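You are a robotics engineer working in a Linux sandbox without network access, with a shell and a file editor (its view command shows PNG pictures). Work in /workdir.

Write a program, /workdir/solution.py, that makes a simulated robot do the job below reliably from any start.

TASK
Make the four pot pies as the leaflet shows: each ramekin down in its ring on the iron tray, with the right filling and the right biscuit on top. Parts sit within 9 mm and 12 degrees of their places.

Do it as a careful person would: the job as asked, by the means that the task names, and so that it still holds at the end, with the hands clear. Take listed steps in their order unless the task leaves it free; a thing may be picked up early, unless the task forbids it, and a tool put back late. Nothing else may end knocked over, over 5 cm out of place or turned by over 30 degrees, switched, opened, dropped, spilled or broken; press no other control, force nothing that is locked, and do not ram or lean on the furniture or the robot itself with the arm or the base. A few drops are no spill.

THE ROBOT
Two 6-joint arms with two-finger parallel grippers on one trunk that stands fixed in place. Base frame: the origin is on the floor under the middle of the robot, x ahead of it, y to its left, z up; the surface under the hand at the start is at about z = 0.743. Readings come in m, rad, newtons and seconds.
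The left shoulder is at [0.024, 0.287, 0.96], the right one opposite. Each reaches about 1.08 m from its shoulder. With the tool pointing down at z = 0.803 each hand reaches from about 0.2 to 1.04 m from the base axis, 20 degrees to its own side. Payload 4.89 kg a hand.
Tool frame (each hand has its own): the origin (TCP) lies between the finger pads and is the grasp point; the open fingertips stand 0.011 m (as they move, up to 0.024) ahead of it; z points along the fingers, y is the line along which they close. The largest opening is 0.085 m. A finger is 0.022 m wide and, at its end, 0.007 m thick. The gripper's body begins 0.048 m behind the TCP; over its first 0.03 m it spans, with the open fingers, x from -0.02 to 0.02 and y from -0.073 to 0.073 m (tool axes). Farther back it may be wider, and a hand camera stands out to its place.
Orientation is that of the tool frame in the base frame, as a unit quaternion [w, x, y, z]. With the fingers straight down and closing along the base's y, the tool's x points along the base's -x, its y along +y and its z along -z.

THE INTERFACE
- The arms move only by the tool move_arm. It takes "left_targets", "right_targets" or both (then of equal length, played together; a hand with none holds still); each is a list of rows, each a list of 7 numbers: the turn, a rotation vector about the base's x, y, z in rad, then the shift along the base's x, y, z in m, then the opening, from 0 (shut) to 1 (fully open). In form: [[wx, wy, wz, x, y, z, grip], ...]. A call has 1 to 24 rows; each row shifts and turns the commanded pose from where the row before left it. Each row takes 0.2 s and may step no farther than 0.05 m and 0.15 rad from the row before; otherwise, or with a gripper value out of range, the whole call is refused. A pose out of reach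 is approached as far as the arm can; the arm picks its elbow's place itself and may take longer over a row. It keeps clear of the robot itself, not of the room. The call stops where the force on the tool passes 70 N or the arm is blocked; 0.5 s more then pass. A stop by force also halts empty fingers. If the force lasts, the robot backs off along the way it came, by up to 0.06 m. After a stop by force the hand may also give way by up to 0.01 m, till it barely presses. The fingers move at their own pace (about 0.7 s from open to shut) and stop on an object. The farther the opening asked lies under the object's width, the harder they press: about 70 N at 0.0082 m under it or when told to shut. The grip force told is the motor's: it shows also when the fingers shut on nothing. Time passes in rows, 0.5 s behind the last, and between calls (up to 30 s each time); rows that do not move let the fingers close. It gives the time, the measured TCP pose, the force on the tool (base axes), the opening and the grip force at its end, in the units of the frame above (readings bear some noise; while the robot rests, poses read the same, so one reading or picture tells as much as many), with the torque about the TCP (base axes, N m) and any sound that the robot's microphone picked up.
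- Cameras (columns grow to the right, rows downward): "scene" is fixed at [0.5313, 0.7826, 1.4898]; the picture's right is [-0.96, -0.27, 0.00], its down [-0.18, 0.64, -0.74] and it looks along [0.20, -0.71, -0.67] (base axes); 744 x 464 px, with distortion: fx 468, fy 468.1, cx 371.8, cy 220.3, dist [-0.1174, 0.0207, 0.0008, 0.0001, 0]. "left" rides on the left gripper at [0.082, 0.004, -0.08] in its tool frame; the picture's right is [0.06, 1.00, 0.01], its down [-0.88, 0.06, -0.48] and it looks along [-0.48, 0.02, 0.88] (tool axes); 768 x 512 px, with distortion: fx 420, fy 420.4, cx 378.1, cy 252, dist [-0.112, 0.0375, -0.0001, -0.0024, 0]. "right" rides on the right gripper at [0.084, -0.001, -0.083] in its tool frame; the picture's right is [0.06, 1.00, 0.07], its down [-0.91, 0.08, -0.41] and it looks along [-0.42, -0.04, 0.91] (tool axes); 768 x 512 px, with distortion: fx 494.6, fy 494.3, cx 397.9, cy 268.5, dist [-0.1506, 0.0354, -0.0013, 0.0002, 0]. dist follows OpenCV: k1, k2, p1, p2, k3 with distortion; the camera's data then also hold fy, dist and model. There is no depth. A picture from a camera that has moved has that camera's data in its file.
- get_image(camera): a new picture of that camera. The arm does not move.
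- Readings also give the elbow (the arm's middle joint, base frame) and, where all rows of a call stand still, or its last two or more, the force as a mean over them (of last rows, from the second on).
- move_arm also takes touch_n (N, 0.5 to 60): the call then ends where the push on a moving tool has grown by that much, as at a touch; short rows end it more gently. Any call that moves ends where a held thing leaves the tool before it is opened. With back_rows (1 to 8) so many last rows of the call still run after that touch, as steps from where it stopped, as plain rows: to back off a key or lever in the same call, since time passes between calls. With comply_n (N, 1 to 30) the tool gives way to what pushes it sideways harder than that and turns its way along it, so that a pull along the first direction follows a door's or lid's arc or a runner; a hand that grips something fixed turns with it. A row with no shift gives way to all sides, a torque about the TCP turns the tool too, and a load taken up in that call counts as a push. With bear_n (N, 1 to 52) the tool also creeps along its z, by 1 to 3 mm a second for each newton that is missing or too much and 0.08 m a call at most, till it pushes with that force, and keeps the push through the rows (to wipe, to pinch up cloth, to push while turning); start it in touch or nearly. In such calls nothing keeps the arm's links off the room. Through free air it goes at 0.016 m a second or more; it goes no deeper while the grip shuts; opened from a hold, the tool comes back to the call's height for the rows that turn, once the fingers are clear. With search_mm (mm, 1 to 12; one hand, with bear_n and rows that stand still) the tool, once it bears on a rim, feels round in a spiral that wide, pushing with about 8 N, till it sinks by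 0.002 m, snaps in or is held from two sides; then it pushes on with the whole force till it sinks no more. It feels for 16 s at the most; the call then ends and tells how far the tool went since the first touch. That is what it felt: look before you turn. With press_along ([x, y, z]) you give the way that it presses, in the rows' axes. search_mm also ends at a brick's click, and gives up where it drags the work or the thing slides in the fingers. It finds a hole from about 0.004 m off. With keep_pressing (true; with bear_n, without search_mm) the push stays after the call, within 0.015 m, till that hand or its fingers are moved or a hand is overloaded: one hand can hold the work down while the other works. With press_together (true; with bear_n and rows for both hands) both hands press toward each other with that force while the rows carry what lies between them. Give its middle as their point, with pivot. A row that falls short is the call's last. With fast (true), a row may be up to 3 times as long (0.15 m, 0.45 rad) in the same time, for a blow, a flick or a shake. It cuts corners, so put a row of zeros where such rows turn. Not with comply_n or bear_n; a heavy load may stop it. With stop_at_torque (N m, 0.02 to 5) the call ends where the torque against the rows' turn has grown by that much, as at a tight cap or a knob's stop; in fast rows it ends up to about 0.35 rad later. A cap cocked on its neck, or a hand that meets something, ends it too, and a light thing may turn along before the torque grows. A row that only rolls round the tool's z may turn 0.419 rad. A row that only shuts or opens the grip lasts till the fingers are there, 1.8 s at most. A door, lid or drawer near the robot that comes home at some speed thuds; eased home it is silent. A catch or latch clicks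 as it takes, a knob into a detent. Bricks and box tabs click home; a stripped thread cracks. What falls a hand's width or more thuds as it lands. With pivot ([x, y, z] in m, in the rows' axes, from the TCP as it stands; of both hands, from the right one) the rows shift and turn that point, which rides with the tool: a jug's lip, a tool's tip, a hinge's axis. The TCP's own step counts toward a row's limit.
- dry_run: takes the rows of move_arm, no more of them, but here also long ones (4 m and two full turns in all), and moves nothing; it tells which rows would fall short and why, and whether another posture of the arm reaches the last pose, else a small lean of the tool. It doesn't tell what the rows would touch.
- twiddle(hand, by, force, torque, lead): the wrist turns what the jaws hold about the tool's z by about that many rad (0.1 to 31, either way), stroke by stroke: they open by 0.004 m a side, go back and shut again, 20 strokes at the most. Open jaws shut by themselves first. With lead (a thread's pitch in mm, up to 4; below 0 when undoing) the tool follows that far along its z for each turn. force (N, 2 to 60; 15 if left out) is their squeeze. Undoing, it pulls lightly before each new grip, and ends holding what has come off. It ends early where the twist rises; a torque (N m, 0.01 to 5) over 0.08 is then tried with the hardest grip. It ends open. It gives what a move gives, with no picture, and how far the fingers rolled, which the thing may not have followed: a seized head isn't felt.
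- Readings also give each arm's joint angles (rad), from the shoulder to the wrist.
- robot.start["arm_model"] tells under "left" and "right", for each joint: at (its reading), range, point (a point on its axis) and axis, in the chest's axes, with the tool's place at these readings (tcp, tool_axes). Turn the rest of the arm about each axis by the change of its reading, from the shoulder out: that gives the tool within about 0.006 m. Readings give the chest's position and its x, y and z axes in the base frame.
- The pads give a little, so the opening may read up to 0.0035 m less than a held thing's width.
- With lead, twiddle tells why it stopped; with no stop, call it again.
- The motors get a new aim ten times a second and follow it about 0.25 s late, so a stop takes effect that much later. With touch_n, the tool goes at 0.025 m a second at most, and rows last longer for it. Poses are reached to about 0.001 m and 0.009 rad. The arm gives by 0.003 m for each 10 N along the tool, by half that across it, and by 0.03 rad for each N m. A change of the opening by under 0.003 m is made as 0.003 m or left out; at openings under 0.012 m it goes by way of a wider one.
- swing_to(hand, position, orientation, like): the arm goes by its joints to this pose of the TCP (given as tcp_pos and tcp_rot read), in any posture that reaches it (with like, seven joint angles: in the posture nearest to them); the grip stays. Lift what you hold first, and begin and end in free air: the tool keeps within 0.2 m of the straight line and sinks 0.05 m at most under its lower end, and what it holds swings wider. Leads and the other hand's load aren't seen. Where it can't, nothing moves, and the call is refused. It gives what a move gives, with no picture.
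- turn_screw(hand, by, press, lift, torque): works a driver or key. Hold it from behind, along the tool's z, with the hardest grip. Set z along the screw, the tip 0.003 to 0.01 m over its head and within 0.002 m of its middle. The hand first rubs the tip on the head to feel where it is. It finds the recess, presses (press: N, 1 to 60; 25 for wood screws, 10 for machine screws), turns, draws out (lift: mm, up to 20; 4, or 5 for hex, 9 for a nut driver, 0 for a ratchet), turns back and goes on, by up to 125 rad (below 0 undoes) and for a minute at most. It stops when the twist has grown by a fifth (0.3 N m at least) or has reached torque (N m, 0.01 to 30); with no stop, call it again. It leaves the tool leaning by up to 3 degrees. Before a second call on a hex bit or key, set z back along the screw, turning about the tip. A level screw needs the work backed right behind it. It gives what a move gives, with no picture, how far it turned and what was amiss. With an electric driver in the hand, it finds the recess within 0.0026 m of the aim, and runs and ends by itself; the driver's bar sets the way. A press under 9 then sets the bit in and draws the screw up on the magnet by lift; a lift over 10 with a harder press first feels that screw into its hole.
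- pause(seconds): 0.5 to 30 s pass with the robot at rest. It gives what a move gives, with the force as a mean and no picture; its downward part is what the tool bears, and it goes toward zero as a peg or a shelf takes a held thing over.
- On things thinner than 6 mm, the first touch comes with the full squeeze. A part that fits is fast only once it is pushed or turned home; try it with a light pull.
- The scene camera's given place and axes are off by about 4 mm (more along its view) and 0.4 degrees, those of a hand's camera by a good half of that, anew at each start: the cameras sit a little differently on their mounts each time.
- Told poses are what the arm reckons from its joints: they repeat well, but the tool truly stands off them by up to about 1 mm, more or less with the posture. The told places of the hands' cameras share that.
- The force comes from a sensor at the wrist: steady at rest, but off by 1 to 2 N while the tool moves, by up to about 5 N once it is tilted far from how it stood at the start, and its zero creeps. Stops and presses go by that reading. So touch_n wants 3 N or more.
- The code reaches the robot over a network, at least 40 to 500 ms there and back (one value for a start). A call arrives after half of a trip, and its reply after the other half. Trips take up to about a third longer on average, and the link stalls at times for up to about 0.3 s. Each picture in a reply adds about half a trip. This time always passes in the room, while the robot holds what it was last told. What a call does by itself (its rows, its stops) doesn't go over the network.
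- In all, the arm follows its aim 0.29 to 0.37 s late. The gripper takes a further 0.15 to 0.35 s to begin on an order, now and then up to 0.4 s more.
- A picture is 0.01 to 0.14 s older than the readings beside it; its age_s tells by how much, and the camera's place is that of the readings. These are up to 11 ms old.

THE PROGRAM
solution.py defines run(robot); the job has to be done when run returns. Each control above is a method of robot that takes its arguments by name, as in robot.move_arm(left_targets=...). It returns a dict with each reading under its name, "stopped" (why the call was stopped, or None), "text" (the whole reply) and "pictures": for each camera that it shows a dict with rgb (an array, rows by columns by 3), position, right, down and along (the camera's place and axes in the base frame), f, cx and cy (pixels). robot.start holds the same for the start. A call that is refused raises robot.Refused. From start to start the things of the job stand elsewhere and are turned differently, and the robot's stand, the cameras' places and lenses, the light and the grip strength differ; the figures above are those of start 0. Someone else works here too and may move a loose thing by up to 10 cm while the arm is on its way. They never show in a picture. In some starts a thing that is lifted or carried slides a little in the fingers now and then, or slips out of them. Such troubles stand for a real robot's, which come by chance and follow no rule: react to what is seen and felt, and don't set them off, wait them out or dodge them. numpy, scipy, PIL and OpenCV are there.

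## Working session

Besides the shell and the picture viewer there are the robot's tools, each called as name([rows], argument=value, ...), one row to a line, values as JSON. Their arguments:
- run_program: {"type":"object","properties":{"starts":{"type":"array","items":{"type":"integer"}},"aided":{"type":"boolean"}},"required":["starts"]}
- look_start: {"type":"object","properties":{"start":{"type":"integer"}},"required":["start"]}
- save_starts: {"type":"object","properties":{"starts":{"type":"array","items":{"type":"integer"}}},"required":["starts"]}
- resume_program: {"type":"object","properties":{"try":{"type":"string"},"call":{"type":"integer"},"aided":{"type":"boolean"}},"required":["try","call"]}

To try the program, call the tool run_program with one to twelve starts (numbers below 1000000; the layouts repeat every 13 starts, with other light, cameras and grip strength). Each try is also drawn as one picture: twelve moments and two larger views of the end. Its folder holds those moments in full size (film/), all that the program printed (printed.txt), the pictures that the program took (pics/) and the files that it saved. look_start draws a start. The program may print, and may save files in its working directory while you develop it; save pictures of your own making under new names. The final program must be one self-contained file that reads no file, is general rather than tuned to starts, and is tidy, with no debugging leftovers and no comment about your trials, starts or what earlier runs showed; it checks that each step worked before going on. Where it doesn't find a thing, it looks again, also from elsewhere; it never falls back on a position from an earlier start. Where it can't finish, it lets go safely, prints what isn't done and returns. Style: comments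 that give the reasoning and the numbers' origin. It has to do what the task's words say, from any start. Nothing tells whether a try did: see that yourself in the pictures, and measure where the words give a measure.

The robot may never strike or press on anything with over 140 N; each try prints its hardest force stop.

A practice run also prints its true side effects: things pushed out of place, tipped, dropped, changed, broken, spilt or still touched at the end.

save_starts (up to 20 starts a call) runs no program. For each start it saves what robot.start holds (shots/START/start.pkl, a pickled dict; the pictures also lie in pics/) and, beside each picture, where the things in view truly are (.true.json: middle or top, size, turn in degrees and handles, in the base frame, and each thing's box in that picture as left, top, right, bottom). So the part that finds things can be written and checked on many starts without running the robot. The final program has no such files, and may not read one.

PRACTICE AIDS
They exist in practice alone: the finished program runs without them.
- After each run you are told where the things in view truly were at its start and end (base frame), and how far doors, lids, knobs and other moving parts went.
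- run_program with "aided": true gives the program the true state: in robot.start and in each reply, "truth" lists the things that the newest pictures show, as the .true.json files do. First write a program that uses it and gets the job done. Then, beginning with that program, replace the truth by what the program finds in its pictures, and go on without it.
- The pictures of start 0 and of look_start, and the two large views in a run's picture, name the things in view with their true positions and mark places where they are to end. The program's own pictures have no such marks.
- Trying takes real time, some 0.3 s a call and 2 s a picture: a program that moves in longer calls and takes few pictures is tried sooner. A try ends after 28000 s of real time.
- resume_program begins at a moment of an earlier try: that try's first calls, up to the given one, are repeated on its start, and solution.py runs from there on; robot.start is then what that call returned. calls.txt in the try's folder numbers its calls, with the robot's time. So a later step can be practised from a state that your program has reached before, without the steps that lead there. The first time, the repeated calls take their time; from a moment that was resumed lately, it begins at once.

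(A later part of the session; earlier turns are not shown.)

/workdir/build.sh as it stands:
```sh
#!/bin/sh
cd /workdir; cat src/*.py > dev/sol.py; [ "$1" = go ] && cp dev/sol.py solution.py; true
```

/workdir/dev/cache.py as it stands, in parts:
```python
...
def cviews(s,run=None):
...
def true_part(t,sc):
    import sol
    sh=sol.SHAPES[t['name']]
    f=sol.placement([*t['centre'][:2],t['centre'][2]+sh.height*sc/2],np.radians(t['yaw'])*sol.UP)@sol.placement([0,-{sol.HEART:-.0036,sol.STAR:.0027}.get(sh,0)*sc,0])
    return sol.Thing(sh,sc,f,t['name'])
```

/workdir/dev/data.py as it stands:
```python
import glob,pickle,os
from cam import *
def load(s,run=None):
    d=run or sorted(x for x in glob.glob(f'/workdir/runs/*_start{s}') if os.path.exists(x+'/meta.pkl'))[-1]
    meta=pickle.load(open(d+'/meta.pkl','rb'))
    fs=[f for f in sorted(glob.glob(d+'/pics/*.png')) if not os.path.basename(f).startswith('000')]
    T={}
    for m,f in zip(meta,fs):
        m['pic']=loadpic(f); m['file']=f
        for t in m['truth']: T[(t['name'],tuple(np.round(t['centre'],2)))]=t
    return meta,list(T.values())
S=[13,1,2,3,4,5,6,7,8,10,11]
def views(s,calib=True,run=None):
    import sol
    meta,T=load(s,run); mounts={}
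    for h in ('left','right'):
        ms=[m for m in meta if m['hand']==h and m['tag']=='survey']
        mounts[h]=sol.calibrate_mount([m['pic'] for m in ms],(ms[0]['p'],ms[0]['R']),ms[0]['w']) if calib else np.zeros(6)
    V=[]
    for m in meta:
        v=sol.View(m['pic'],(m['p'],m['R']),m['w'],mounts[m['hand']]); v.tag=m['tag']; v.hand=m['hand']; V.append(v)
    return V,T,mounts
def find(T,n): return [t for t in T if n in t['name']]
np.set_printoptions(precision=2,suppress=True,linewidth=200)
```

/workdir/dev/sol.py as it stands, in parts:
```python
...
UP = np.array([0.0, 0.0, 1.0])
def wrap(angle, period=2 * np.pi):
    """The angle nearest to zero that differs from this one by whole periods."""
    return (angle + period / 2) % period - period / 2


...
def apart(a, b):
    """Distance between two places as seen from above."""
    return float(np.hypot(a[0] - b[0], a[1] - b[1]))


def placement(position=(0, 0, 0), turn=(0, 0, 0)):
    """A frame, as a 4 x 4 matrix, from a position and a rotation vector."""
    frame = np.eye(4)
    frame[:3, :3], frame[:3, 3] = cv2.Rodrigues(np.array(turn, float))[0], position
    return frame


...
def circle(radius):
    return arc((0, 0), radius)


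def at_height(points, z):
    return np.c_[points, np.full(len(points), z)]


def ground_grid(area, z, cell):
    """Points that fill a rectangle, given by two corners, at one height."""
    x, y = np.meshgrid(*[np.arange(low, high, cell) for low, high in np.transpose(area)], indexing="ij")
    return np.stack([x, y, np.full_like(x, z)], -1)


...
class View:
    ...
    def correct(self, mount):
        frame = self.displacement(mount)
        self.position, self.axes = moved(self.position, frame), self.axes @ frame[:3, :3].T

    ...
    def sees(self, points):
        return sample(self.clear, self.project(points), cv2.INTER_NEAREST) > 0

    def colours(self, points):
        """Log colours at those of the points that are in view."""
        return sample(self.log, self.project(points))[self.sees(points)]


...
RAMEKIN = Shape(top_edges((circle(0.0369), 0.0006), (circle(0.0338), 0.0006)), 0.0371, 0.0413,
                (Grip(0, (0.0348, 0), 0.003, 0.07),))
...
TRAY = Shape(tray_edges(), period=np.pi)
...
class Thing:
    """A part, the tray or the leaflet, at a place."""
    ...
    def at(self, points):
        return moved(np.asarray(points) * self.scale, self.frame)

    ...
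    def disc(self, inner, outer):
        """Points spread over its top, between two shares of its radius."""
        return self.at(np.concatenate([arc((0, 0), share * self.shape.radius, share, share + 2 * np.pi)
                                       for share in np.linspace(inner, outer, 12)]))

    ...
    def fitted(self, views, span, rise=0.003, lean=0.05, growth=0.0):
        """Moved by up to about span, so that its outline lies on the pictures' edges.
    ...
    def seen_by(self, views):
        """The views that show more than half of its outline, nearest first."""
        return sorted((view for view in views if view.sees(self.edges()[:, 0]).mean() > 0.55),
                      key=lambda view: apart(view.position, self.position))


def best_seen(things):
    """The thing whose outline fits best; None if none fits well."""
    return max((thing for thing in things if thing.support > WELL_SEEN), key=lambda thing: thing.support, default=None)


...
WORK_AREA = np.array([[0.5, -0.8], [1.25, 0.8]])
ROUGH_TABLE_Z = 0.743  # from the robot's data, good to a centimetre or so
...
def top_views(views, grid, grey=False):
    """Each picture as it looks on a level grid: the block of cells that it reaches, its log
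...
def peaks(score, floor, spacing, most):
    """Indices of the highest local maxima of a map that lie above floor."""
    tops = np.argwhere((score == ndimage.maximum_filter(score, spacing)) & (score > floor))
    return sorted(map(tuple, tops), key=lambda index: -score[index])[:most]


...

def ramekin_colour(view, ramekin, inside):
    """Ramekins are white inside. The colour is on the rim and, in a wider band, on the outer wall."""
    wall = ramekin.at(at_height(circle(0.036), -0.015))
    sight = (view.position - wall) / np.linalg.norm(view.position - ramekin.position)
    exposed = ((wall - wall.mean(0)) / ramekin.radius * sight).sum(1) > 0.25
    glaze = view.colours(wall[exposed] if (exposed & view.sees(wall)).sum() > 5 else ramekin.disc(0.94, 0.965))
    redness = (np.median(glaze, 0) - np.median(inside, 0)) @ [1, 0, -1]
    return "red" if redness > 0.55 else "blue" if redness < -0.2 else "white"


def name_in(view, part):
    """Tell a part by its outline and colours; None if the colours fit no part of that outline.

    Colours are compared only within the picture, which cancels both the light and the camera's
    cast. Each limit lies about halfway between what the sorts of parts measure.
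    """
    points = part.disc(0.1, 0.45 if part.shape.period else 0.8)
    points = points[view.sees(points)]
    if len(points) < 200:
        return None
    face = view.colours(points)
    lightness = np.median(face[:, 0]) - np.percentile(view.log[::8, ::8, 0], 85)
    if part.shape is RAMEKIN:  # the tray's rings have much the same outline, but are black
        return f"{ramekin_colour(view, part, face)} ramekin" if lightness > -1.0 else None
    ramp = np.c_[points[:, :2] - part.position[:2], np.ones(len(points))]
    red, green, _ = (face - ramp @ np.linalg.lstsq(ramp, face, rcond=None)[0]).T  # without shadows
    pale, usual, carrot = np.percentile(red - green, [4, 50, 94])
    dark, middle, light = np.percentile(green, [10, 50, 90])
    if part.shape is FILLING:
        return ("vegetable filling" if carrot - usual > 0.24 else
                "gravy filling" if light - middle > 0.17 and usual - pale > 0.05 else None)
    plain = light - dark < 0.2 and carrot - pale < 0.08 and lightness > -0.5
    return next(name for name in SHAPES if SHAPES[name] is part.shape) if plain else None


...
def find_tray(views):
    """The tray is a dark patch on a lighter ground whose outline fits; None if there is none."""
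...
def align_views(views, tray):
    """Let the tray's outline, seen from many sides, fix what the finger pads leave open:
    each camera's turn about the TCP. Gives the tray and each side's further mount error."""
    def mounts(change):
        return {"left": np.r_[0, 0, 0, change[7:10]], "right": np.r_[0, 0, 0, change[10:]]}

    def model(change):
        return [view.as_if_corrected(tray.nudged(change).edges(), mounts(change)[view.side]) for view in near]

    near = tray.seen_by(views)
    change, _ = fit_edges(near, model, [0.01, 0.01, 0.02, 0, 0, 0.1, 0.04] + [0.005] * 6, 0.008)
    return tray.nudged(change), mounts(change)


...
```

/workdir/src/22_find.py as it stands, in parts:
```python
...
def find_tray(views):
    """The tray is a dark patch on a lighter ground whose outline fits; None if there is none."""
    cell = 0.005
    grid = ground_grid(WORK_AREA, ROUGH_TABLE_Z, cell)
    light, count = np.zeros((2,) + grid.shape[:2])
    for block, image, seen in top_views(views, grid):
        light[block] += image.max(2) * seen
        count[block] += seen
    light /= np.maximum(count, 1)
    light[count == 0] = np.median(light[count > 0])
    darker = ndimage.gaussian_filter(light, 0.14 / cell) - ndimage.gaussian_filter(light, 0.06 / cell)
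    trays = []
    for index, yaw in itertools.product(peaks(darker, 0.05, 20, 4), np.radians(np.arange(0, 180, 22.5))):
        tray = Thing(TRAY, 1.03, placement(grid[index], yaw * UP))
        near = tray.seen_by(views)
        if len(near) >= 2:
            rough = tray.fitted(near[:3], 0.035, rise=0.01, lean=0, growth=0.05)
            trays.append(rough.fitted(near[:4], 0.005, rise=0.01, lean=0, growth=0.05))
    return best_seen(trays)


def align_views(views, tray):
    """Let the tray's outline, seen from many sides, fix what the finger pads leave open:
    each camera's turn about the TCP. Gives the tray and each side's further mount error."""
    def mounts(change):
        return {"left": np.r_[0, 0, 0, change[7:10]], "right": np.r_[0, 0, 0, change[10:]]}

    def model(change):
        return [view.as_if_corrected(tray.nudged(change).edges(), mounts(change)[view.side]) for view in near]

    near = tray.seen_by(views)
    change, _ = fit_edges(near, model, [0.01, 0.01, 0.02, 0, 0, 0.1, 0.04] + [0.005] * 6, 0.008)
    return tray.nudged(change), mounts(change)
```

```bash
cd /workdir && cat dev/cache.py dev/t_find.py dev/collect2.py; ls dev runs
```

```text
from data import *
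import pickle
def tool(m):
    f=np.eye(4); f[:3,:3]=m['R']; f[:3,3]=m['p']; return f
def cviews(s,run=None):
    import sol
    meta,T=load(s,run); mounts={}
    for h in ('left','right'):
        ms=[m for m in meta if m['hand']==h and m['tag']=='survey']
        mounts[h]=sol.calibrate_mount([m['pic'] for m in ms],h,tool(ms[0]),ms[0]['w'])
    V=[]
    for m in meta:
        v=sol.View(m['pic'],m['hand'],tool(m),m['w']); v.correct(mounts[m['hand']]); v.tag=m['tag']; v.rgb=m['pic']['rgb']; V.append(v)
    return V,T,mounts
def true_part(t,sc):
    import sol
    sh=sol.SHAPES[t['name']]
    f=sol.placement([*t['centre'][:2],t['centre'][2]+sh.height*sc/2],np.radians(t['yaw'])*sol.UP)@sol.placement([0,-{sol.HEART:-.0036,sol.STAR:.0027}.get(sh,0)*sc,0])
    return sol.Thing(sh,sc,f,t['name'])
from cache import *
from sol import *
import time,sys
E={}
for s in (list(map(int,sys.argv[1:])) or S):
    V,T,mo=cviews(s); t=find(T,'tray')[0]; sc=t['size'][0]/0.291; z0=find(T,'board')[0]['foot_top_z'][0]
    Vs=[v for v in V if v.tag=='survey']; t0=time.time()
    tr=find_tray(Vs); sup=tr.support; tr,mo=align_views(Vs,tr); t1=time.time()
    for v in V: v.correct(mo[v.side])
    z=tr.position[2]
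    P=find_parts(Vs,[RAMEKIN,FILLING,ROUND,HEART,STAR],tr.scale,WORK_AREA,[z,z+.008]); t2=time.time()
    print(s,'tray',round(sup,2),((tr.position-[*t['centre'][:2],z0])*1000).round(1),round(np.degrees(wrap(tr.yaw-np.radians(t['yaw']),np.pi)),1),round(tr.scale/sc,4),'n',len(P),'minsup',round(min(p.support for p in P),2),'t',round(t1-t0,1),round(t2-t1,1))
    if s>13:
        Q,q=solid_points(Vs,z); L=find_leaflet(Vs,Q[q>SURE],z); tt=tall_things(Q,q,z)
        print('     leaflet',L and (round(L.support,2),round(L.scale,3)),round(time.time()-t2,1),[(t['size'][2],float(round(tt[np.hypot(*(tt[:,:2]-t['centre'][:2]).T)<.04,2].max(initial=z)-z,3))) for t in T if t['size'][2]>.06 and 'leaf' not in t['name']])
        pickle.dump((tr,P,L,tt),open('/tmp/scene%d.pkl'%s,'wb'))
    def err(p,t):
        q=true_part(t,sc)
        return [*(p.position-q.position)*1000,np.degrees(wrap(p.yaw-q.yaw,p.shape.period)) if p.shape.period else 0,np.degrees(p.slant)-t['tilt'],p.support]
    used=set()
    for t in T:
        if t['name'] not in SHAPES: continue
        m=[p for p in P if apart(p.position,t['centre'])<.012 and p.name==t['name']]
        if not m: print('   MISS',t['name'],t['centre']); continue
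        used.add(m[0]); E.setdefault(t['name'],[]).append(err(m[0],t))
        for v in V:
            if v.tag==t['name'] and apart(v.tool[:3,3]+.1*v.tool[:3,2],t['centre'])<.03:
                h=identified(m[0].fitted([v],.005),[v]); E.setdefault('H '+v.tag,[]).append(err(h,t))
                if h.name!=v.tag: print('   HOVER NAME',v.tag,h.name)
    for p in P:
        if p not in used: print('   EXTRA',p.name,p.position.round(3).tolist(),round(p.support,2))
for k in sorted(E):
    a=np.array(E[k]); print(f'{k:20}',a.mean(0).round(1)[:5],'sd',a.std(0).round(1)[:5],'max',np.abs(a).max(0).round(1)[:5],'sup',a[:,5].min().round(2))


import pickle
def run(robot):
    arms=[Arm(robot,'left'),Arm(robot,'right')]; meta=[]; T={}
    def shot(A,tag):
        d=robot.get_image(camera=A.side)
        meta.append(dict(tag=tag,hand=A.side,p=A.tool[0],R=A.tool[1],w=A.opening,truth=d['truth']))
        for t in d['truth']: T[(t['name'],tuple(np.round(t['centre'],2)))]=t
    def go(A,pose):
        pose=A.within_reach(pose,.02)
        st=A.follow([A.within_reach(p,.02) for p in np.linspace(A.pose,pose,12)[1:]])
        e=A.pose-pose
        if st or np.abs(e[:3]).max()>.002 or np.abs(e[3:]).max()>.015: print(A.side,pose.round(3),e.round(4),st)
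    def park(A): go(A,[0.5,0.52*A.sign,1.15,0,0,0])
    for A in arms:
        go(A,raised(A.pose,1.15-A.pose[2])); park(A)
    for A in arms:
        ys=np.arange(7)*.1+.05
        for y in ys:
            go(A,[0.68,y*A.sign,1.17,0,0,np.radians(-12)]); shot(A,'survey')
        for y in ys[::-1]:
            p=np.array([0.88,y*A.sign,1.16]); b=A.bearing(p,FINGERS_DOWN)
            go(A,[*p,b+A.sign*np.radians(-165),0,np.radians(-25)]); shot(A,'survey')
        park(A)
    TT=list(T.values())
    job=('ramekin','filling','biscuit','tray','board','leaflet')
    lf=[t for t in TT if 'leaflet' in t['name']]
    if lf:
        lf=lf[0]; A=arms[0] if lf['centre'][1]>0.1 else arms[1]
        yaw=np.radians(lf['yaw']+90); f=heading(yaw); r=heading(yaw-np.pi/2)
        for side in (0.0,0.11):
            p=np.array(lf['centre'])-0.2*f+side*r+[0,0,0.2]
            go(A,[*p,yaw,0,np.radians(22)]); shot(A,'leaflet')
    pickle.dump(meta,open('meta.pkl','wb'))
    print([(o['name'],o['centre'][:2],o['size']) for o in TT if not any(j in o['name'] for j in job)])
dev:
cache.py
cam.py
collect.py
collect2.py
data.py
mont.py
sol.py
t_ba.py
t_cal.py
t_crop.py
t_feat.py
t_find.py
t_leaf.py
t_leaf2.py
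t_shape.py
t_shape2.py
t_shape3.py
t_show.py
t_solid.py
t_sweep.py
t_sweep2.py
t_sym.py
xbase.py

runs:
002_start1
003_start0
004_start0
005_start0
006_start1
006_start10
006_start11
006_start13
006_start2
006_start3
006_start4
006_start5
006_start6
006_start7
006_start8
006_start9
007_start14
007_start15
007_start16
007_start17
007_start18
007_start19
007_start20
007_start21
007_start22
007_start23
007_start24
007_start25
```

```bash
cd /workdir && cat dev/data.py dev/cam.py | head -80; cat > dev/t_col.py <<'EOF'
from cache import *
from sol import *
import sys
D={}
for s in (list(map(int,sys.argv[1:])) or S):
    V,T,mo=cviews(s); t=find(T,'tray')[0]; sc=t['size'][0]/0.291
    Vs=[v for v in V if v.tag=='survey']
    tr=find_tray(Vs)
    if tr:
        tr,mo=align_views(Vs,tr)
        for v in V: v.correct(mo[v.side])
    for t in T:
        if 'ramekin' not in t['name']: continue
        p=true_part(t,sc)
        for v in p.seen_by(V)[:8]:
            r=p.fitted([v],.003)
            pts=r.disc(.1,.8); pts=pts[v.sees(pts)]
            if len(pts)<200: continue
            inside=np.median(v.colours(pts),0)
            out=[]
            for dz,rad in ((-.008,.0365),(-.015,.036),(-.025,.0355)):
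                wall=r.at(at_height(circle(rad),dz))
                sight=(v.position-wall)/np.linalg.norm(v.position-r.position)
                ex=((wall-wall.mean(0))/r.radius*sight).sum(1)>.25
                out.append((np.median(v.colours(wall[ex]),0)-inside)@[1,0,-1] if (ex&v.sees(wall)).sum()>5 else np.nan)
            out.append((np.median(v.colours(r.disc(.94,.965)),0)-inside)@[1,0,-1])
            D.setdefault((t['name'],v.tag=='survey'),[]).append([s,*out,inside[0],inside@[1,0,-1]])
pickle.dump(D,open('/tmp/col.pkl','wb'))
for k in sorted(D):
    a=np.array(D[k]); print(k,len(a))
    for c in range(1,7): print('    ',c,np.nanpercentile(a[:,c],[0,5,25,50,75,95,100]).round(2))
EOF
cd dev && time python t_col.py 13 1 2 3 4 5 6 7 8 10 11 14 15 16 17 18 19 20 21 22 23 24 25
```

```text
import glob,pickle,os
from cam import *
def load(s,run=None):
    d=run or sorted(x for x in glob.glob(f'/workdir/runs/*_start{s}') if os.path.exists(x+'/meta.pkl'))[-1]
    meta=pickle.load(open(d+'/meta.pkl','rb'))
    fs=[f for f in sorted(glob.glob(d+'/pics/*.png')) if not os.path.basename(f).startswith('000')]
    T={}
    for m,f in zip(meta,fs):
        m['pic']=loadpic(f); m['file']=f
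        for t in m['truth']: T[(t['name'],tuple(np.round(t['centre'],2)))]=t
    return meta,list(T.values())
S=[13,1,2,3,4,5,6,7,8,10,11]
def views(s,calib=True,run=None):
    import sol
    meta,T=load(s,run); mounts={}
    for h in ('left','right'):
        ms=[m for m in meta if m['hand']==h and m['tag']=='survey']
        mounts[h]=sol.calibrate_mount([m['pic'] for m in ms],(ms[0]['p'],ms[0]['R']),ms[0]['w']) if calib else np.zeros(6)
    V=[]
    for m in meta:
        v=sol.View(m['pic'],(m['p'],m['R']),m['w'],mounts[m['hand']]); v.tag=m['tag']; v.hand=m['hand']; V.append(v)
    return V,T,mounts
def find(T,n): return [t for t in T if n in t['name']]
np.set_printoptions(precision=2,suppress=True,linewidth=200)
import numpy as np, cv2, json, pickle
class Cam:
    def __init__(s,p):
        s.rgb=p.get('rgb'); s.pos=np.array(p['position'],float)
        s.R=np.array([p['right'],p['down'],p['along']],float)
        s.K=np.array([[p['f'],0,p['cx']],[0,p.get('fy',p['f']),p['cy']],[0,0,1.]])
        s.dist=np.array(p.get('dist',np.zeros(5)),float)
    def ray(s,uv):
        uv=np.array(uv,float).reshape(-1,1,2)
        n=cv2.undistortPointsIter(uv,s.K,s.dist,None,None,(3,30,1e-9)).reshape(-1,2)
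        return np.c_[n,np.ones(len(n))]@s.R
    def onz(s,uv,z):
        r=s.ray(uv); t=(z-s.pos[2])/r[:,2]
        return s.pos+r*t[:,None]
    def proj(s,P):
        P=np.array(P,float); c=(P-s.pos)@s.R.T
        x=c[...,0]/c[...,2]; y=c[...,1]/c[...,2]; r2=x*x+y*y
        k1,k2,p1,p2,k3=s.dist
        g=1+r2*(k1+r2*(k2+r2*k3))
        xd=x*g+2*p1*x*y+p2*(r2+2*x*x); yd=y*g+p1*(r2+2*y*y)+2*p2*x*y
        return np.stack([s.K[0,0]*xd+s.K[0,2],s.K[1,1]*yd+s.K[1,2]],-1)
def loadpic(path):
    p=json.load(open(path.replace('.png','.json')))
    p['rgb']=cv2.imread(path)[:,:,::-1].copy()
    return p
def start(s): return pickle.load(open(f'/workdir/shots/{s}/start.pkl','rb'))
def truth(s):
    T={}
    for c in ['scene','left','right']:
        for t in json.load(open(f'/workdir/shots/{s}/pics/000_{c}.true.json'))['things']:
            T[(t['name'],tuple(t['centre']))]=t
    return list(T.values())
def rect(cam,c,z,half,res=0.0005,yaw=0):
    """top view: columns along the yawed x, rows along -y"""
    n=int(round(half/res)); g=np.arange(-n,n+1)*res
    U,V=np.meshgrid(g,-g); cs,sn=np.cos(yaw),np.sin(yaw)
    P=np.stack([c[0]+cs*U-sn*V,c[1]+sn*U+cs*V,np.full_like(U,z)],-1)
    uv=cam.proj(P).astype(np.float32)
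    return cv2.remap(cam.rgb,uv[...,0],uv[...,1],cv2.INTER_CUBIC)
def save(name,rgb): cv2.imwrite('/workdir/view/'+name+'.png',np.ascontiguousarray(rgb[...,::-1]) if rgb.ndim==3 else rgb)
('blue ramekin', False) 28
     1 [-0.68 -0.66 -0.39 -0.25 -0.15 -0.07  0.07]
     2 [-0.89 -0.79 -0.62 -0.51 -0.42 -0.33 -0.1 ]
     3 [-0.65 -0.62 -0.33 -0.24 -0.14 -0.07 -0.03]
     4 [-0.97 -0.93 -0.84 -0.64 -0.48 -0.29 -0.27]
     5 [4.37 4.53 4.81 4.92 5.01 5.11 5.22]
     6 [-0.14 -0.12  0.02  0.05  0.07  0.14  0.16]
('blue ramekin', True) 133
     1 [-0.77 -0.62 -0.21 -0.12 -0.05  0.03  0.11]
     2 [-0.87 -0.73 -0.36 -0.2  -0.06  0.12  0.15]
     3 [-0.76 -0.54 -0.05  0.04  0.14  0.25  0.31]
     4 [-0.84 -0.64 -0.45 -0.39 -0.32 -0.21 -0.07]
     5 [4.36 4.57 4.84 5.   5.11 5.35 5.59]
     6 [-0.13 -0.01  0.05  0.09  0.13  0.18  0.2 ]
('red ramekin', False) 21
     1 [0.66 0.7  0.76 0.78 0.91 0.93 0.94]
     2 [0.71 0.77 0.88 0.98 1.04 1.12 1.16]
     3 [0.71 0.74 0.78 0.81 0.94 0.98 0.98]
     4 [0.5  0.53 0.65 0.72 0.9  1.13 1.14]
     5 [4.76 4.78 4.83 4.95 5.02 5.15 5.22]
     6 [-0.    0.04  0.08  0.09  0.14  0.17  0.18]
('red ramekin', True) 134
     1 [0.35 0.5  0.69 0.76 0.83 0.96 1.09]
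     2 [0.41 0.55 0.8  0.87 0.97 1.09 1.24]
     3 [0.21 0.38 0.66 0.71 0.81 0.95 1.1 ]
     4 [0.35 0.51 0.6  0.67 0.77 0.92 1.15]
     5 [4.25 4.61 4.85 4.95 5.12 5.32 5.59]
     6 [-0.19 -0.09  0.04  0.09  0.12  0.16  0.23]
('white ramekin', False) 37
     1 [0.01 0.07 0.16 0.25 0.33 0.41 0.46]
     2 [-0.01  0.07  0.09  0.16  0.29  0.37  0.42]
     3 [0.03 0.03 0.22 0.27 0.34 0.42 0.44]
     4 [-0.06 -0.06 -0.02  0.    0.04  0.12  0.14]
     5 [4.62 4.73 4.85 4.95 5.02 5.12 5.16]
     6 [-0.2  -0.15  0.03  0.05  0.08  0.13  0.16]
('white ramekin', True) 272
     1 [-0.07 -0.01  0.16  0.22  0.29  0.35  0.44]
     2 [-0.07 -0.01  0.13  0.22  0.32  0.39  0.44]
     3 [-0.03  0.04  0.22  0.3   0.37  0.44  0.47]
     4 [-0.06 -0.01  0.02  0.05  0.07  0.1   0.16]
     5 [4.38 4.65 4.86 4.98 5.1  5.38 5.59]
     6 [-0.21 -0.06  0.04  0.07  0.11  0.17  0.19]
real	0m58.434s
user	0m57.387s
sys	0m0.857s
```

```bash
cd /workdir && python - <<'EOF'
import re
p='src/22_find.py'; s=open(p).read()
a=s.index('def ramekin_colour'); b=s.index('def name_in')
s=s[:a]+s[b:]
s=s.replace('''    if part.shape is RAMEKIN:  # the tray's rings have much the same outline, but are black
        return f"{ramekin_colour(view, part, face)} ramekin" if lightness > -1.0 else None
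''','''    if part.shape is RAMEKIN:
        # Ramekins are white inside, with their colour on the rim. The tray's rings have
        # much the same outline, but are black.
        redness = (np.median(view.colours(part.disc(0.94, 0.965)), 0) - np.median(face, 0)) @ [1, 0, -1]
        colour = "red" if redness > 0.28 else "blue" if redness < -0.13 else "white"
        return f"{colour} ramekin" if lightness > -1.0 else None
''')
open(p,'w').write(s)
EOF
./build.sh; cat > dev/t_tray.py <<'EOF'
from cache import *
from sol import *
import sys
for s in (list(map(int,sys.argv[1:])) or S):
    V,T,mo=cviews(s); t=find(T,'tray')[0]; sc=t['size'][0]/0.291; z0=find(T,'board')[0]['foot_top_z'][0]
    Vs=[v for v in V if v.tag=='survey']
    tr=find_tray(Vs)
    true=Thing(TRAY,sc,placement([*t['centre'][:2],z0],np.radians(t['yaw'])*UP))
    near=true.seen_by(Vs)
    print(s,len(Vs),tr and round(tr.support,2),len(near),[v.side[0] for v in near[:4]],round(true.fitted(near[:4],.005,rise=.01,lean=0,growth=.05).support,2),[round(float(true.fitted([v],.005,rise=.01,lean=0,growth=.05).support),2) for v in near])
EOF
cd dev; python t_tray.py 13 1 2 3 4 5 6 7 8 10 11 14 15 16 17 18 19 20 21 22 23 24 25
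```

```text
13 12 None 4 ['l', 'r', 'l', 'r'] 0.79 [0.89, 0.86, 0.95, 0.86]
1 12 0.79 5 ['l', 'r', 'r', 'l'] 0.79 [0.88, 0.9, 0.9, 0.94, 0.85]
2 12 0.89 5 ['r', 'l', 'r', 'l'] 0.89 [0.89, 0.91, 0.89, 0.87, 0.92]
3 12 0.86 6 ['l', 'l', 'r', 'l'] 0.86 [0.89, 0.89, 0.84, 0.86, 0.87, 0.91]
4 12 0.75 4 ['l', 'r', 'l', 'r'] 0.76 [0.9, 0.88, 0.91, 0.97]
5 12 0.88 4 ['l', 'l', 'r', 'l'] 0.88 [0.86, 0.87, 0.87, 0.91]
6 12 0.91 4 ['l', 'l', 'r', 'r'] 0.91 [0.89, 0.89, 0.87, 0.86]
7 12 0.89 5 ['l', 'l', 'r', 'r'] 0.89 [0.91, 0.93, 0.85, 0.87, 0.88]
8 12 0.91 6 ['l', 'r', 'l', 'r'] 0.91 [0.9, 0.9, 0.88, 0.84, 0.93, 0.88]
10 12 0.86 6 ['l', 'l', 'r', 'l'] 0.86 [0.94, 0.87, 0.91, 0.91, 0.89, 0.86]
11 12 0.89 6 ['l', 'l', 'l', 'r'] 0.89 [0.91, 0.85, 0.89, 0.89, 0.83, 0.9]
14 28 0.9 12 ['l', 'l', 'l', 'l'] 0.9 [0.89, 0.88, 0.93, 0.93, 0.87, 0.87, 0.88, 0.94, 0.95, 0.95, 0.87, 0.83]
15 28 0.85 15 ['r', 'l', 'r', 'l'] 0.85 [0.85, 0.83, 0.83, 0.82, 0.92, 0.82, 0.83, 0.91, 0.88, 0.9, 0.9, 0.94, 0.93, 0.93, 0.92]
16 28 0.84 15 ['l', 'l', 'r', 'l'] 0.84 [0.95, 0.87, 0.86, 0.94, 0.88, 0.91, 0.9, 0.87, 0.86, 0.88, 0.95, 0.88, 0.99, 0.95, 0.99]
17 28 0.87 12 ['l', 'l', 'r', 'l'] 0.87 [0.89, 0.89, 0.85, 0.88, 0.85, 0.91, 0.89, 0.95, 0.95, 0.93, 0.95, 0.98]
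18 28 0.87 17 ['l', 'l', 'l', 'l'] 0.87 [0.85, 0.87, 0.88, 0.85, 0.82, 0.88, 0.87, 0.8, 0.96, 0.84, 0.91, 0.93, 0.87, 0.91, 0.84, 0.91, 0.89]
19 28 0.88 12 ['l', 'l', 'l', 'l'] 0.88 [0.88, 0.85, 0.85, 0.93, 0.92, 0.89, 0.84, 0.92, 0.89, 0.78, 0.9, 0.9]
20 28 0.87 14 ['l', 'l', 'r', 'l'] 0.87 [0.87, 0.85, 0.88, 0.83, 0.89, 0.86, 0.92, 0.88, 0.9, 0.93, 0.87, 0.94, 0.95, 0.98]
21 28 0.86 18 ['l', 'r', 'l', 'r'] 0.86 [0.88, 0.85, 0.83, 0.83, 0.88, 0.92, 0.83, 0.93, 0.91, 0.82, 0.86, 0.95, 0.89, 0.91, 0.84, 0.91, 0.88, 0.92]
22 28 0.86 16 ['r', 'r', 'l', 'r'] 0.86 [0.86, 0.84, 0.87, 0.84, 0.86, 0.85, 0.95, 0.86, 0.95, 0.93, 0.83, 0.9, 0.9, 0.94, 0.89, 0.94]
23 28 0.87 14 ['l', 'l', 'r', 'l'] 0.87 [0.94, 0.91, 0.87, 0.84, 0.88, 0.9, 0.91, 0.87, 0.87, 0.86, 0.85, 0.88, 0.91, 0.92]
24 28 0.84 16 ['l', 'l', 'l', 'r'] 0.84 [0.86, 0.85, 0.83, 0.83, 0.89, 0.91, 0.89, 0.87, 0.82, 0.84, 0.93, 0.94, 0.92, 0.94, 0.92, 0.89]
25 28 0.86 16 ['r', 'r', 'r', 'l'] 0.86 [0.86, 0.84, 0.85, 0.89, 0.85, 0.84, 0.87, 0.84, 0.89, 0.87, 0.95, 0.88, 0.96, 0.93, 0.94, 0.89]
```

```bash
cd /workdir && cat > dev/t_tray2.py <<'EOF'
from cache import *
from sol import *
import sys
for s in (list(map(int,sys.argv[1:])) or S):
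    V,T,mo=cviews(s); t=find(T,'tray')[0]; sc=t['size'][0]/0.291; z0=find(T,'board')[0]['foot_top_z'][0]
    views=[v for v in V if v.tag=='survey']
    cell = 0.005
    grid = ground_grid(WORK_AREA, ROUGH_TABLE_Z, cell)
    light, count = np.zeros((2,) + grid.shape[:2])
    for block, image, seen in top_views(views, grid):
        light[block] += image.max(2) * seen
        count[block] += seen
    light /= np.maximum(count, 1)
    light[count == 0] = np.median(light[count > 0])
    darker = ndimage.gaussian_filter(light, 0.14 / cell) - ndimage.gaussian_filter(light, 0.06 / cell)
    print(s,t['centre'],t['yaw'],sc,z0)
    for index in peaks(darker, 0.05, 20, 4):
      out=[]
      for yaw in np.radians(np.arange(0, 180, 22.5)):
        tray = Thing(TRAY, 1.03, placement(grid[index], yaw * UP))
        near = tray.seen_by(views)
        if len(near) >= 2:
            rough = tray.fitted(near[:3], 0.035, rise=0.01, lean=0, growth=0.05)
            out.append(rough.fitted(near[:4], 0.005, rise=0.01, lean=0, growth=0.05).support)
      print('  ',grid[index],darker[index].round(2),round(apart(grid[index],t['centre']),3),np.array(out))
EOF
cd dev; python t_tray2.py 13 1 4 14 15 16 17 18 19 20 21 22 23 24 25
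```

```text
13 [0.848, 0.003, 0.754] -68.0 1.0 0.743
   [0.85 0.01 0.74] 0.66 0.003 [0.45 0.54 0.43 0.38 0.47 0.68 0.51 0.42]
   [ 1.15 -0.64  0.74] 0.19 0.713 [0.27 0.27 0.29 0.29 0.27 0.25 0.31 0.28]
   [ 1.17 -0.26  0.74] 0.15 0.412 [0.44 0.35 0.33 0.36 0.49 0.35 0.39 0.33]
   [0.92 0.69 0.74] 0.14 0.685 [0.21 0.18 0.18 0.21 0.21 0.2  0.2  0.2 ]
1 [0.753, 0.082, 0.75] -177.0 1.0446735395189004 0.738
   [0.76 0.08 0.74] 0.57 0.003 [0.79 0.79 0.39 0.43 0.74 0.42 0.41 0.44]
   [ 1.09 -0.61  0.74] 0.25 0.772 [0.46 0.34 0.28 0.3  0.45 0.28 0.28 0.3 ]
   [0.98 0.8  0.74] 0.18 0.747 []
   [1.11 0.8  0.74] 0.17 0.797 []
4 [0.722, 0.093, 0.754] 93.0 0.9965635738831615 0.742
   [0.73 0.1  0.74] 0.7 0.008 [0.58 0.36 0.37 0.3  0.75 0.54 0.39 0.28]
   [ 1.06 -0.62  0.74] 0.26 0.789 [0.2  0.22 0.26 0.24 0.25 0.29 0.27 0.28]
   [0.99 0.8  0.74] 0.19 0.751 [0.34 0.18 0.17 0.29 0.28 0.33 0.17 0.31]
   [1.12 0.79 0.74] 0.19 0.8 [0.37 0.35 0.15 0.13 0.29 0.31 0.18 0.36]
14 [0.753, 0.082, 0.75] -177.0 1.0446735395189004 0.738
   [0.76 0.09 0.74] 0.57 0.008 [0.9  0.9  0.35 0.29 0.75 0.75 0.35 0.34]
   [ 1.12 -0.63  0.74] 0.21 0.803 [0.31 0.19 0.16 0.14 0.31 0.32 0.09 0.2 ]
   [1.06 0.8  0.74] 0.2 0.774 [0.32 0.32 0.11 0.25 0.29 0.31 0.12 0.31]
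   [ 0.57 -0.55  0.74] 0.09 0.658 [0.29 0.22 0.17 0.19 0.29 0.19 0.14 0.19]
15 [0.83, -0.036, 0.744] -176.0 1.027491408934708 0.732
   [ 0.84 -0.03  0.74] 0.73 0.008 [0.85 0.85 0.33 0.28 0.42 0.29 0.34 0.33]
   [1.13 0.55 0.74] 0.2 0.652 [0.16 0.17 0.16 0.12 0.14 0.12 0.12 0.16]
   [ 1.1  -0.8   0.74] 0.2 0.809 [0.2  0.19 0.16 0.19 0.15 0.19 0.19 0.22]
   [ 0.77 -0.44  0.74] 0.14 0.413 [0.38 0.34 0.23 0.23 0.34 0.23 0.24 0.26]
16 [0.828, 0.102, 0.748] -82.0 0.986254295532646 0.736
   [0.83 0.11 0.74] 0.65 0.004 [0.45 0.34 0.31 0.28 0.84 0.84 0.33 0.31]
   [1.06 0.8  0.74] 0.28 0.731 [0.11 0.12 0.14]
   [ 1.13 -0.62  0.74] 0.25 0.787 [0.37 0.37 0.16 0.2  0.4  0.37 0.17 0.19]
   [1.25 0.37 0.74] 0.18 0.493 []
17 [0.722, 0.093, 0.754] 93.0 0.9965635738831615 0.742
   [0.72 0.1  0.74] 0.61 0.003 [0.55 0.41 0.39 0.32 0.87 0.87 0.38 0.32]
   [1.1  0.8  0.74] 0.2 0.797 [0.34 0.35 0.15 0.27 0.26 0.28 0.1  0.33]
   [ 1.12 -0.63  0.74] 0.18 0.825 [0.41 0.24 0.25 0.24 0.4  0.24 0.25 0.27]
   [0.7  0.8  0.74] 0.13 0.703 [0.35 0.18 0.12 0.33 0.33 0.13 0.11 0.35]
18 [0.768, 0.071, 0.744] -176.0 0.9587628865979383 0.733
   [0.78 0.07 0.74] 0.6 0.007 [0.87 0.87 0.38 0.32 0.57 0.43 0.4  0.42]
   [1.07 0.8  0.74] 0.21 0.783 [0.2  0.25 0.22 0.2  0.21 0.21 0.22 0.22]
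   [ 1.12 -0.55  0.74] 0.15 0.714 [0.27 0.28 0.28 0.29 0.31 0.34 0.25 0.29]
   [1.25 0.43 0.74] 0.14 0.594 [0.41 0.31 0.42]
19 [0.73, 0.147, 0.76] -151.0 1.0584192439862543 0.748
   [0.74 0.15 0.74] 0.66 0.006 [0.42 0.88 0.88 0.36 0.4  0.7  0.71 0.36]
   [ 1.12 -0.6   0.74] 0.27 0.845 [0.29 0.27 0.18 0.23 0.17 0.28 0.19 0.22]
   [1.12 0.33 0.74] 0.12 0.429 [0.35 0.41 0.34 0.28 0.31 0.28 0.28 0.28]
   [0.68 0.8  0.74] 0.12 0.65 [0.1  0.12 0.12 0.1  0.1  0.1  0.1  0.11]
20 [0.843, 0.068, 0.752] -83.0 1.1065292096219932 0.74
   [0.86 0.08 0.74] 0.66 0.017 [0.7  0.71 0.32 0.35 0.87 0.87 0.4  0.35]
   [1.15 0.8  0.74] 0.21 0.787 []
   [ 1.14 -0.62  0.74] 0.18 0.754 [0.47 0.31 0.31 0.33 0.53 0.33 0.28 0.33]
   [ 0.52 -0.2   0.74] 0.13 0.427 [0.46 0.21 0.24 0.24 0.49 0.27 0.23 0.25]
21 [0.813, 0.013, 0.744] -165.0 0.9828178694158075 0.733
   [0.82 0.02 0.74] 0.69 0.003 [0.86 0.86 0.36 0.41 0.54 0.5  0.31 0.37]
   [ 1.15 -0.64  0.74] 0.21 0.737 [0.28 0.24 0.26 0.25 0.28 0.25 0.29 0.28]
   [1.17 0.72 0.74] 0.18 0.79 [0.19 0.18 0.14 0.14 0.24 0.13 0.15 0.11]
   [1.22 0.15 0.74] 0.13 0.429 [0.32 0.28 0.26 0.25 0.38 0.26 0.2  0.24]
22 [0.865, -0.062, 0.752] -109.0 0.9759450171821306 0.741
   [ 0.87 -0.06  0.74] 0.68 0.002 [0.32 0.3  0.3  0.86 0.86 0.32 0.27 0.65]
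   [1.11 0.62 0.74] 0.21 0.725 [0.15 0.06 0.05 0.11 0.08 0.07 0.08 0.08]
   [ 1.12 -0.72  0.74] 0.19 0.709 [0.14 0.12 0.17 0.14 0.21 0.17 0.15 0.14]
   [ 0.93 -0.42  0.74] 0.14 0.363 [0.25 0.23 0.26 0.31 0.28 0.26 0.22 0.23]
23 [0.827, 0.103, 0.743] -68.0 1.0996563573883162 0.73
   [0.83 0.1  0.74] 0.56 0.004 [0.46 0.72 0.48 0.45 0.54 0.87 0.49 0.48]
   [ 1.18 -0.57  0.74] 0.14 0.76 [0.25 0.25 0.29 0.25 0.22 0.23 0.21 0.23]
   [1.25 0.44 0.74] 0.14 0.534 [0.43 0.41 0.44 0.45 0.38 0.44 0.45 0.47]
   [1.02 0.8  0.74] 0.14 0.717 [0.36 0.36 0.36 0.36 0.36 0.36 0.37 0.37]
24 [0.812, 0.107, 0.744] 3.0 1.0034364261168385 0.732
   [0.82 0.11 0.74] 0.7 0.004 [0.84 0.84 0.37 0.33 0.39 0.39 0.36 0.38]
   [ 1.14 -0.65  0.74] 0.24 0.83 [0.51 0.33 0.35 0.32 0.47 0.3  0.31 0.34]
   [1.14 0.76 0.74] 0.22 0.729 [0.11 0.16 0.13 0.14 0.14 0.18 0.13]
   [0.91 0.69 0.74] 0.2 0.591 [0.11 0.14 0.12 0.11 0.14 0.14 0.12 0.12]
25 [0.842, -0.13, 0.75] 179.0 1.1065292096219932 0.738
   [ 0.85 -0.13  0.74] 0.68 0.003 [0.86 0.45 0.38 0.43 0.46 0.4  0.37 0.42]
   [1.12 0.58 0.74] 0.25 0.758 [0.16 0.16 0.13 0.08 0.15 0.11 0.13 0.15]
   [ 1.12 -0.8   0.74] 0.19 0.723 [0.57 0.26 0.26 0.22 0.45 0.3  0.27 0.26]
   [ 0.76 -0.69  0.74] 0.12 0.571 [0.32 0.33 0.33 0.31 0.34 0.37 0.31 0.3 ]
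```

```bash
cd /workdir && python - <<'EOF'
p='src/22_find.py'; s=open(p).read()
old=s[s.index("    trays = []\n"):s.index("def align_views")]
new='''    trays = []
    # The tray comes out about 0.6 darker than its surroundings, other things under 0.3.
    for index, yaw in itertools.product(peaks(darker, 0.25, 20, 3), np.radians(np.arange(0, 180, 15))):
        tray = Thing(TRAY, 1.03, placement(grid[index], yaw * UP))
        near = tray.seen_by(views)
        near = [view for view in near if view.side == near[0].side]  # the two cameras don't agree yet
        if len(near) >= 2:
            rough = tray.fitted(near[:3], 0.035, rise=0.01, lean=0, growth=0.05)
            trays.append(rough.fitted(near[:4], 0.005, rise=0.01, lean=0, growth=0.05))
    return best_seen(trays)


'''
s=s.replace(old,new)
open(p,'w').write(s)
EOF
./build.sh; cd dev; (python t_find.py 13 1 2 3 4 5 6 7 8 10 11 > /tmp/a.txt 2>&1 &  python t_find.py 14 15 16 17 18 19 20 21 22 23 24 25 > /tmp/b.txt 2>&1; wait); cat /tmp/a.txt; grep -v leaflet /tmp/b.txt
```

```text
13 tray 0.92 [ 2.1  0.4 -6.3] 0.5 1.0126 n 12 minsup 0.83 t 0.5 9.3
1 tray 0.89 [ 0.7  1.1 -1.5] 0.2 1.0041 n 11 minsup 0.76 t 0.8 9.1
   MISS white ramekin [0.726, 0.409, 0.759]
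2 tray 0.89 [ 1.3 -0.1 -3. ] 0.4 1.007 n 12 minsup 0.84 t 0.5 8.9
3 tray 0.89 [0.3 0.2 1. ] 0.3 1.0013 n 12 minsup 0.82 t 0.7 8.8
4 tray 0.92 [ 0.2 -0.1 -0.3] -0.3 1.0025 n 12 minsup 0.81 t 1.0 9.0
5 tray 0.87 [-0.4  0.3 -0.6] 0.5 1.0014 n 12 minsup 0.76 t 0.6 8.7
6 tray 0.91 [-0.7 -0.   2. ] 0.0 0.9982 n 12 minsup 0.81 t 0.5 8.4
7 tray 0.91 [ 0.3  1.1 -0.5] -0.1 1.0041 n 12 minsup 0.87 t 0.7 9.1
8 tray 0.91 [-0.2 -1.5 -0.4] 0.1 1.0019 n 12 minsup 0.85 t 0.5 8.5
10 tray 0.88 [1.1 0.9 0.4] -0.3 1.0027 n 12 minsup 0.88 t 1.1 8.6
11 tray 0.89 [ 0.3 -0.6 -0.2] -0.0 1.0007 n 12 minsup 0.78 t 1.1 9.2
H blue ramekin       [ 0.3 -0.1 -0.6  0.   0.5] sd [0.3 0.3 1.4 0.  0.1] max [0.8 0.5 3.3 0.  0.6] sup 0.98
H gravy filling      [ 0.5 -0.2 -0.   0.   2.9] sd [0.9 0.7 1.5 0.  0.6] max [2.1 1.2 2.7 0.  3.8] sup 0.9
H heart biscuit      [-0.3 -0.3  0.2 -0.   0.7] sd [0.6 0.6 0.6 0.3 0.3] max [1.3 1.6 1.2 0.6 1.1] sup 0.97
H red ramekin        [ 0.3  0.1 -0.6  0.   0.4] sd [0.6 0.5 1.1 0.  0.3] max [1.2 1.  3.1 0.  1.1] sup 0.96
H round biscuit      [-0.   0.1  0.2  0.   1.4] sd [0.8 0.6 1.  0.  0.4] max [1.5 1.6 1.8 0.  2.1] sup 0.89
H star biscuit       [-0.4 -0.  -0.6 -0.3  0.7] sd [0.8 0.6 0.8 0.4 0.6] max [1.9 1.2 2.5 1.  1.3] sup 0.91
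H vegetable filling  [ 0.3 -0.2 -0.8  0.   1.5] sd [0.6 0.7 1.1 0.  0.6] max [1.5 2.  2.4 0.  2.5] sup 0.96
H white ramekin      [ 0.6 -0.6 -1.4  0.   1.1] sd [0.6 0.6 1.  0.  0.7] max [2.  1.4 3.3 0.  2.7] sup 0.75
blue ramekin         [ 0.1  0.6 -1.   0.   0.6] sd [0.5 0.7 0.8 0.  0.4] max [1.1 2.2 3.  0.  1.4] sup 0.79
gravy filling        [ 0.3 -0.3 -0.4  0.   1.2] sd [0.5 0.7 0.8 0.  0.6] max [1.1 1.6 1.9 0.  2.7] sup 0.93
heart biscuit        [ 0.1 -0.4 -1.6  0.1  0.7] sd [0.6 0.6 1.  0.3 0.3] max [1.2 1.6 3.  0.6 1.2] sup 0.9
red ramekin          [ 0.   0.7 -0.9  0.   0.7] sd [0.9 0.6 1.  0.  0.3] max [1.8 1.6 3.1 0.  1.2] sup 0.83
round biscuit        [ 0.  -0.3 -0.8  0.   0.7] sd [0.8 0.6 0.8 0.  0.6] max [1.8 2.  2.3 0.  2.6] sup 0.76
star biscuit         [-0.3 -0.4 -2.2 -0.3  0.4] sd [0.8 0.7 0.6 0.3 0.3] max [1.3 1.3 2.7 1.  1. ] sup 0.97
vegetable filling    [ 0.  -0.3 -0.9  0.   1. ] sd [0.6 0.6 0.8 0.  0.6] max [1.4 1.8 3.6 0.  2.3] sup 0.88
white ramekin        [-0.2  0.1 -0.8  0.   0.5] sd [0.6 0.7 0.9 0.  0.5] max [1.1 1.6 2.7 0.  2. ] sup 0.83
14 tray 0.9 [-1.  -0.2  0. ] 0.2 1.0002 n 12 minsup 0.84 t 0.8 11.5
15 tray 0.73 [-0.7  0.3  0.8] 0.4 0.9982 n 12 minsup 0.9 t 0.8 12.2
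16 tray 0.93 [-0.  -0.3 -0.2] 0.4 1.0016 n 12 minsup 0.86 t 1.5 11.5
17 tray 0.87 [-0.9  0.5 -0.9] -0.2 1.0014 n 12 minsup 0.84 t 0.8 11.4
18 tray 0.87 [-1.   0.6 -0.7] 0.4 0.9998 n 12 minsup 0.84 t 0.9 11.9
19 tray 0.88 [ 0.3 -1.1  0.5] 0.0 0.998 n 12 minsup 0.78 t 1.3 11.8
20 tray 0.8 [-0.4 -0.1  1.1] -0.2 0.999 n 12 minsup 0.76 t 0.8 11.5
21 tray 0.86 [ 0.3 -0.8 -0.7] 0.1 1.0007 n 12 minsup 0.9 t 0.9 11.6
22 tray 0.85 [0.2 0.3 0.8] 0.3 1.0009 n 12 minsup 0.84 t 0.9 11.5
23 tray 0.71 [  6.4 -15.   -0.6] 89.7 0.9312 n 5 minsup 0.7 t 0.8 11.3
   MISS red ramekin [0.643, 0.54, 0.753]
   MISS gravy filling [0.866, -0.113, 0.753]
   MISS gravy filling [0.981, -0.238, 0.753]
   MISS vegetable filling [0.836, -0.341, 0.753]
   MISS round biscuit [0.852, -0.207, 0.748]
   MISS round biscuit [0.952, -0.148, 0.748]
   MISS heart biscuit [0.704, -0.253, 0.74]
24 tray 0.87 [ 0.3  0.4 -0.6] 0.0 1.0012 n 12 minsup 0.83 t 0.9 11.9
25 tray 0.86 [-1.6  0.8  0.8] -0.1 0.9967 n 12 minsup 0.86 t 0.9 12.5
blue ramekin         [-0.2 -0.3 -0.5  0.   1. ] sd [0.6 1.  1.6 0.  2. ] max [1.  2.9 4.6 0.  7.7] sup 0.72
gravy filling        [0.  0.1 0.1 0.  1.5] sd [0.6 0.9 0.7 0.  1. ] max [1.4 1.9 1.9 0.  3.9] sup 0.84
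heart biscuit        [-0.2 -0.1 -1.6  0.2  0.6] sd [0.8 0.8 0.6 0.3 0.3] max [2.  1.2 2.7 0.8 1.3] sup 1.0
red ramekin          [-0.   0.3 -0.9  0.   0.7] sd [0.5 0.8 0.5 0.  0.4] max [0.9 1.6 1.8 0.  1.7] sup 0.86
round biscuit        [-0.1 -0.3 -0.5  0.   2. ] sd [0.6 1.1 0.9 0.  1.4] max [1.2 1.9 2.8 0.  6.9] sup 0.76
star biscuit         [-0.2 -0.1 -2.1 -0.1  0.5] sd [0.6 0.7 1.1 0.3 0.8] max [1.3 1.8 3.8 0.7 2.7] sup 0.76
vegetable filling    [-0.1 -0.1 -1.1  0.   1.2] sd [0.6 0.8 1.6 0.  2.5] max [ 1.3  1.9  8.1  0.  12.6] sup 0.7
white ramekin        [-0.2 -0.6 -0.5  0.   0.7] sd [0.7 0.9 1.5 0.  1.5] max [2.3 2.9 4.8 0.  7.9] sup 0.71
```

```bash
cd /workdir && python - <<'EOF'
p='src/22_find.py'; s=open(p).read()
old=s[s.index("        near = tray.seen_by(views)\n        near = [view"):s.index("    return best_seen(trays)")]
new='''        if nearest := tray.seen_by(views)[:1]:  # one view only, since they don't agree closely yet
            rough = tray.fitted(nearest, 0.035, rise=0, lean=0, growth=0.05)
            trays.append(rough.fitted(nearest, 0.005, rise=0, lean=0, growth=0.05))
'''
s=s.replace(old,new)
s=s.replace("[0.01, 0.01, 0.02, 0, 0, 0.1, 0.04] + [0.005] * 6, 0.008)","[0.01, 0.01, 0.02, 0, 0, 0.1, 0.04] + [0.005] * 6, 0.015)")
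open(p,'w').write(s)
EOF
./build.sh; cat > dev/t_tray.py <<'EOF'
from cache import *
from sol import *
import sys,sol
ob=sol.best_seen
def bs(th):
    th=list(th); global sups; sups=sorted([(round(float(t.support),2),int(np.degrees(t.yaw))%180) for t in th],reverse=True); return ob(th)
sol.best_seen=bs
for s in (list(map(int,sys.argv[1:])) or S):
    V,T,mo=cviews(s); t=find(T,'tray')[0]; sc=t['size'][0]/0.291; z0=find(T,'board')[0]['foot_top_z'][0]
    Vs=[v for v in V if v.tag=='survey']
    tr=find_tray(Vs); sup=tr.support; tr,mo=align_views(Vs,tr)
    print(s,'tray',round(sup,2),((tr.position-[*t['centre'][:2],z0])*1000).round(1),round(np.degrees(wrap(tr.yaw-np.radians(t['yaw']),np.pi)),1),round(tr.scale/sc,4),[x for x in sups if abs(wrap(x[1]-sups[0][1],180))>10][:1],np.degrees(np.r_[mo['left'][3:],mo['right'][3:]]))
EOF
cd dev; python t_tray.py 13 1 2 3 4 5 6 7 8 10 11 14 15 16 17 18 19 20 21 22 23 24 25
```

```text
13 tray 0.89 [ 2.   0.4 -6.2] 0.6 1.0124 [(0.62, 22)] [-0.29 -0.22 -0.06  0.16  0.22  0.04]
1 tray 0.88 [ 0.3  0.5 -0.7] 0.2 1.0023 [(0.84, 93)] [-0.18 -0.22 -0.2   0.13  0.03 -0.02]
2 tray 0.89 [ 1.3 -0.1 -2.9] 0.4 1.0068 [(0.78, 94)] [-0.35  0.04 -0.26  0.19  0.06  0.15]
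3 tray 0.89 [0.3 0.2 1. ] 0.3 1.0013 [(0.88, 8)] [-0.09 -0.05 -0.04 -0.06 -0.23 -0.18]
4 tray 0.9 [ 0.2 -0.1 -0.4] -0.3 1.0025 [(0.73, 2)] [-0.11 -0.01 -0.01 -0.09 -0.24  0.15]
5 tray 0.86 [-0.4  0.3 -0.6] 0.5 1.0013 [(0.79, 94)] [-0.16  0.05 -0.08  0.1   0.19  0.06]
6 tray 0.89 [-0.7 -0.   2. ] 0.0 0.9983 [(0.7, 118)] [-0.14  0.3  -0.35 -0.22  0.1  -0.07]
7 tray 0.94 [-16.3  -1.   -0.5] 89.9 1.0777 [(0.91, 96)] [-0.14  0.13 -0.14  0.09  0.01 -0.09]
8 tray 0.9 [-0.2 -1.5 -0.4] 0.1 1.0019 [(0.67, 105)] [-0.02  0.05  0.07  0.05  0.28  0.08]
10 tray 0.94 [0.8 0.7 0.2] -0.3 1.0026 [(0.82, 21)] [-0.03  0.07  0.02 -0.13 -0.23 -0.18]
11 tray 0.91 [ 0.3 -0.6 -0.2] -0.0 1.0007 [(0.58, 92)] [ 0.14  0.01 -0.01  0.11 -0.11  0.02]
14 tray 0.89 [-1.  -0.2  0.1] 0.2 1.0002 [(0.76, 93)] [-0.02 -0.32  0.    0.18 -0.25 -0.36]
15 tray 0.85 [-0.7  0.3  0.8] 0.4 0.9982 [(0.69, 94)] [ 0.08 -0.12  0.03 -0.23 -0.02 -0.13]
16 tray 0.87 [-0.  -0.3 -0.2] 0.4 1.0016 [(0.55, 8)] [ 0.16  0.08 -0.09 -0.01 -0.13 -0.02]
17 tray 0.89 [-0.9  0.5 -0.9] -0.2 1.0015 [(0.44, 2)] [ 0.04  0.06 -0.02 -0.04 -0.05 -0.13]
18 tray 0.85 [-1.   0.6 -0.7] 0.4 0.9998 [(0.65, 94)] [-0.01 -0.03  0.07  0.    0.03 -0.11]
19 tray 0.88 [ 0.3 -1.1  0.5] 0.0 0.998 [(0.72, 118)] [ 0.   -0.08 -0.15 -0.11 -0.1  -0.19]
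20 tray 0.87 [-0.4 -0.1  1.1] -0.2 0.999 [(0.73, 6)] [ 0.14 -0.03  0.03 -0.03 -0.18  0.  ]
21 tray 0.88 [ 0.2 -0.8 -0.6] 0.1 1.0005 [(0.51, 105)] [-0.02 -0.06  0.06 -0.07 -0.02  0.12]
22 tray 0.86 [0.2 0.3 0.8] 0.3 1.0009 [(0.4, 166)] [ 0.13 -0.15 -0.12  0.05  0.12  0.02]
23 tray 0.94 [0.3 0.2 0.1] -0.3 0.9993 [(0.77, 21)] [-0.13 -0.19 -0.14  0.15  0.12 -0.26]
24 tray 0.86 [ 0.3  0.4 -0.6] 0.0 1.0012 [(0.72, 92)] [-0.01 -0.25 -0.06 -0.05 -0.09 -0.16]
25 tray 0.86 [-1.6  0.8  0.9] -0.1 0.9963 [(0.73, 89)] [-0.19 -0.11  0.14 -0.06 -0.12  0.07]
```

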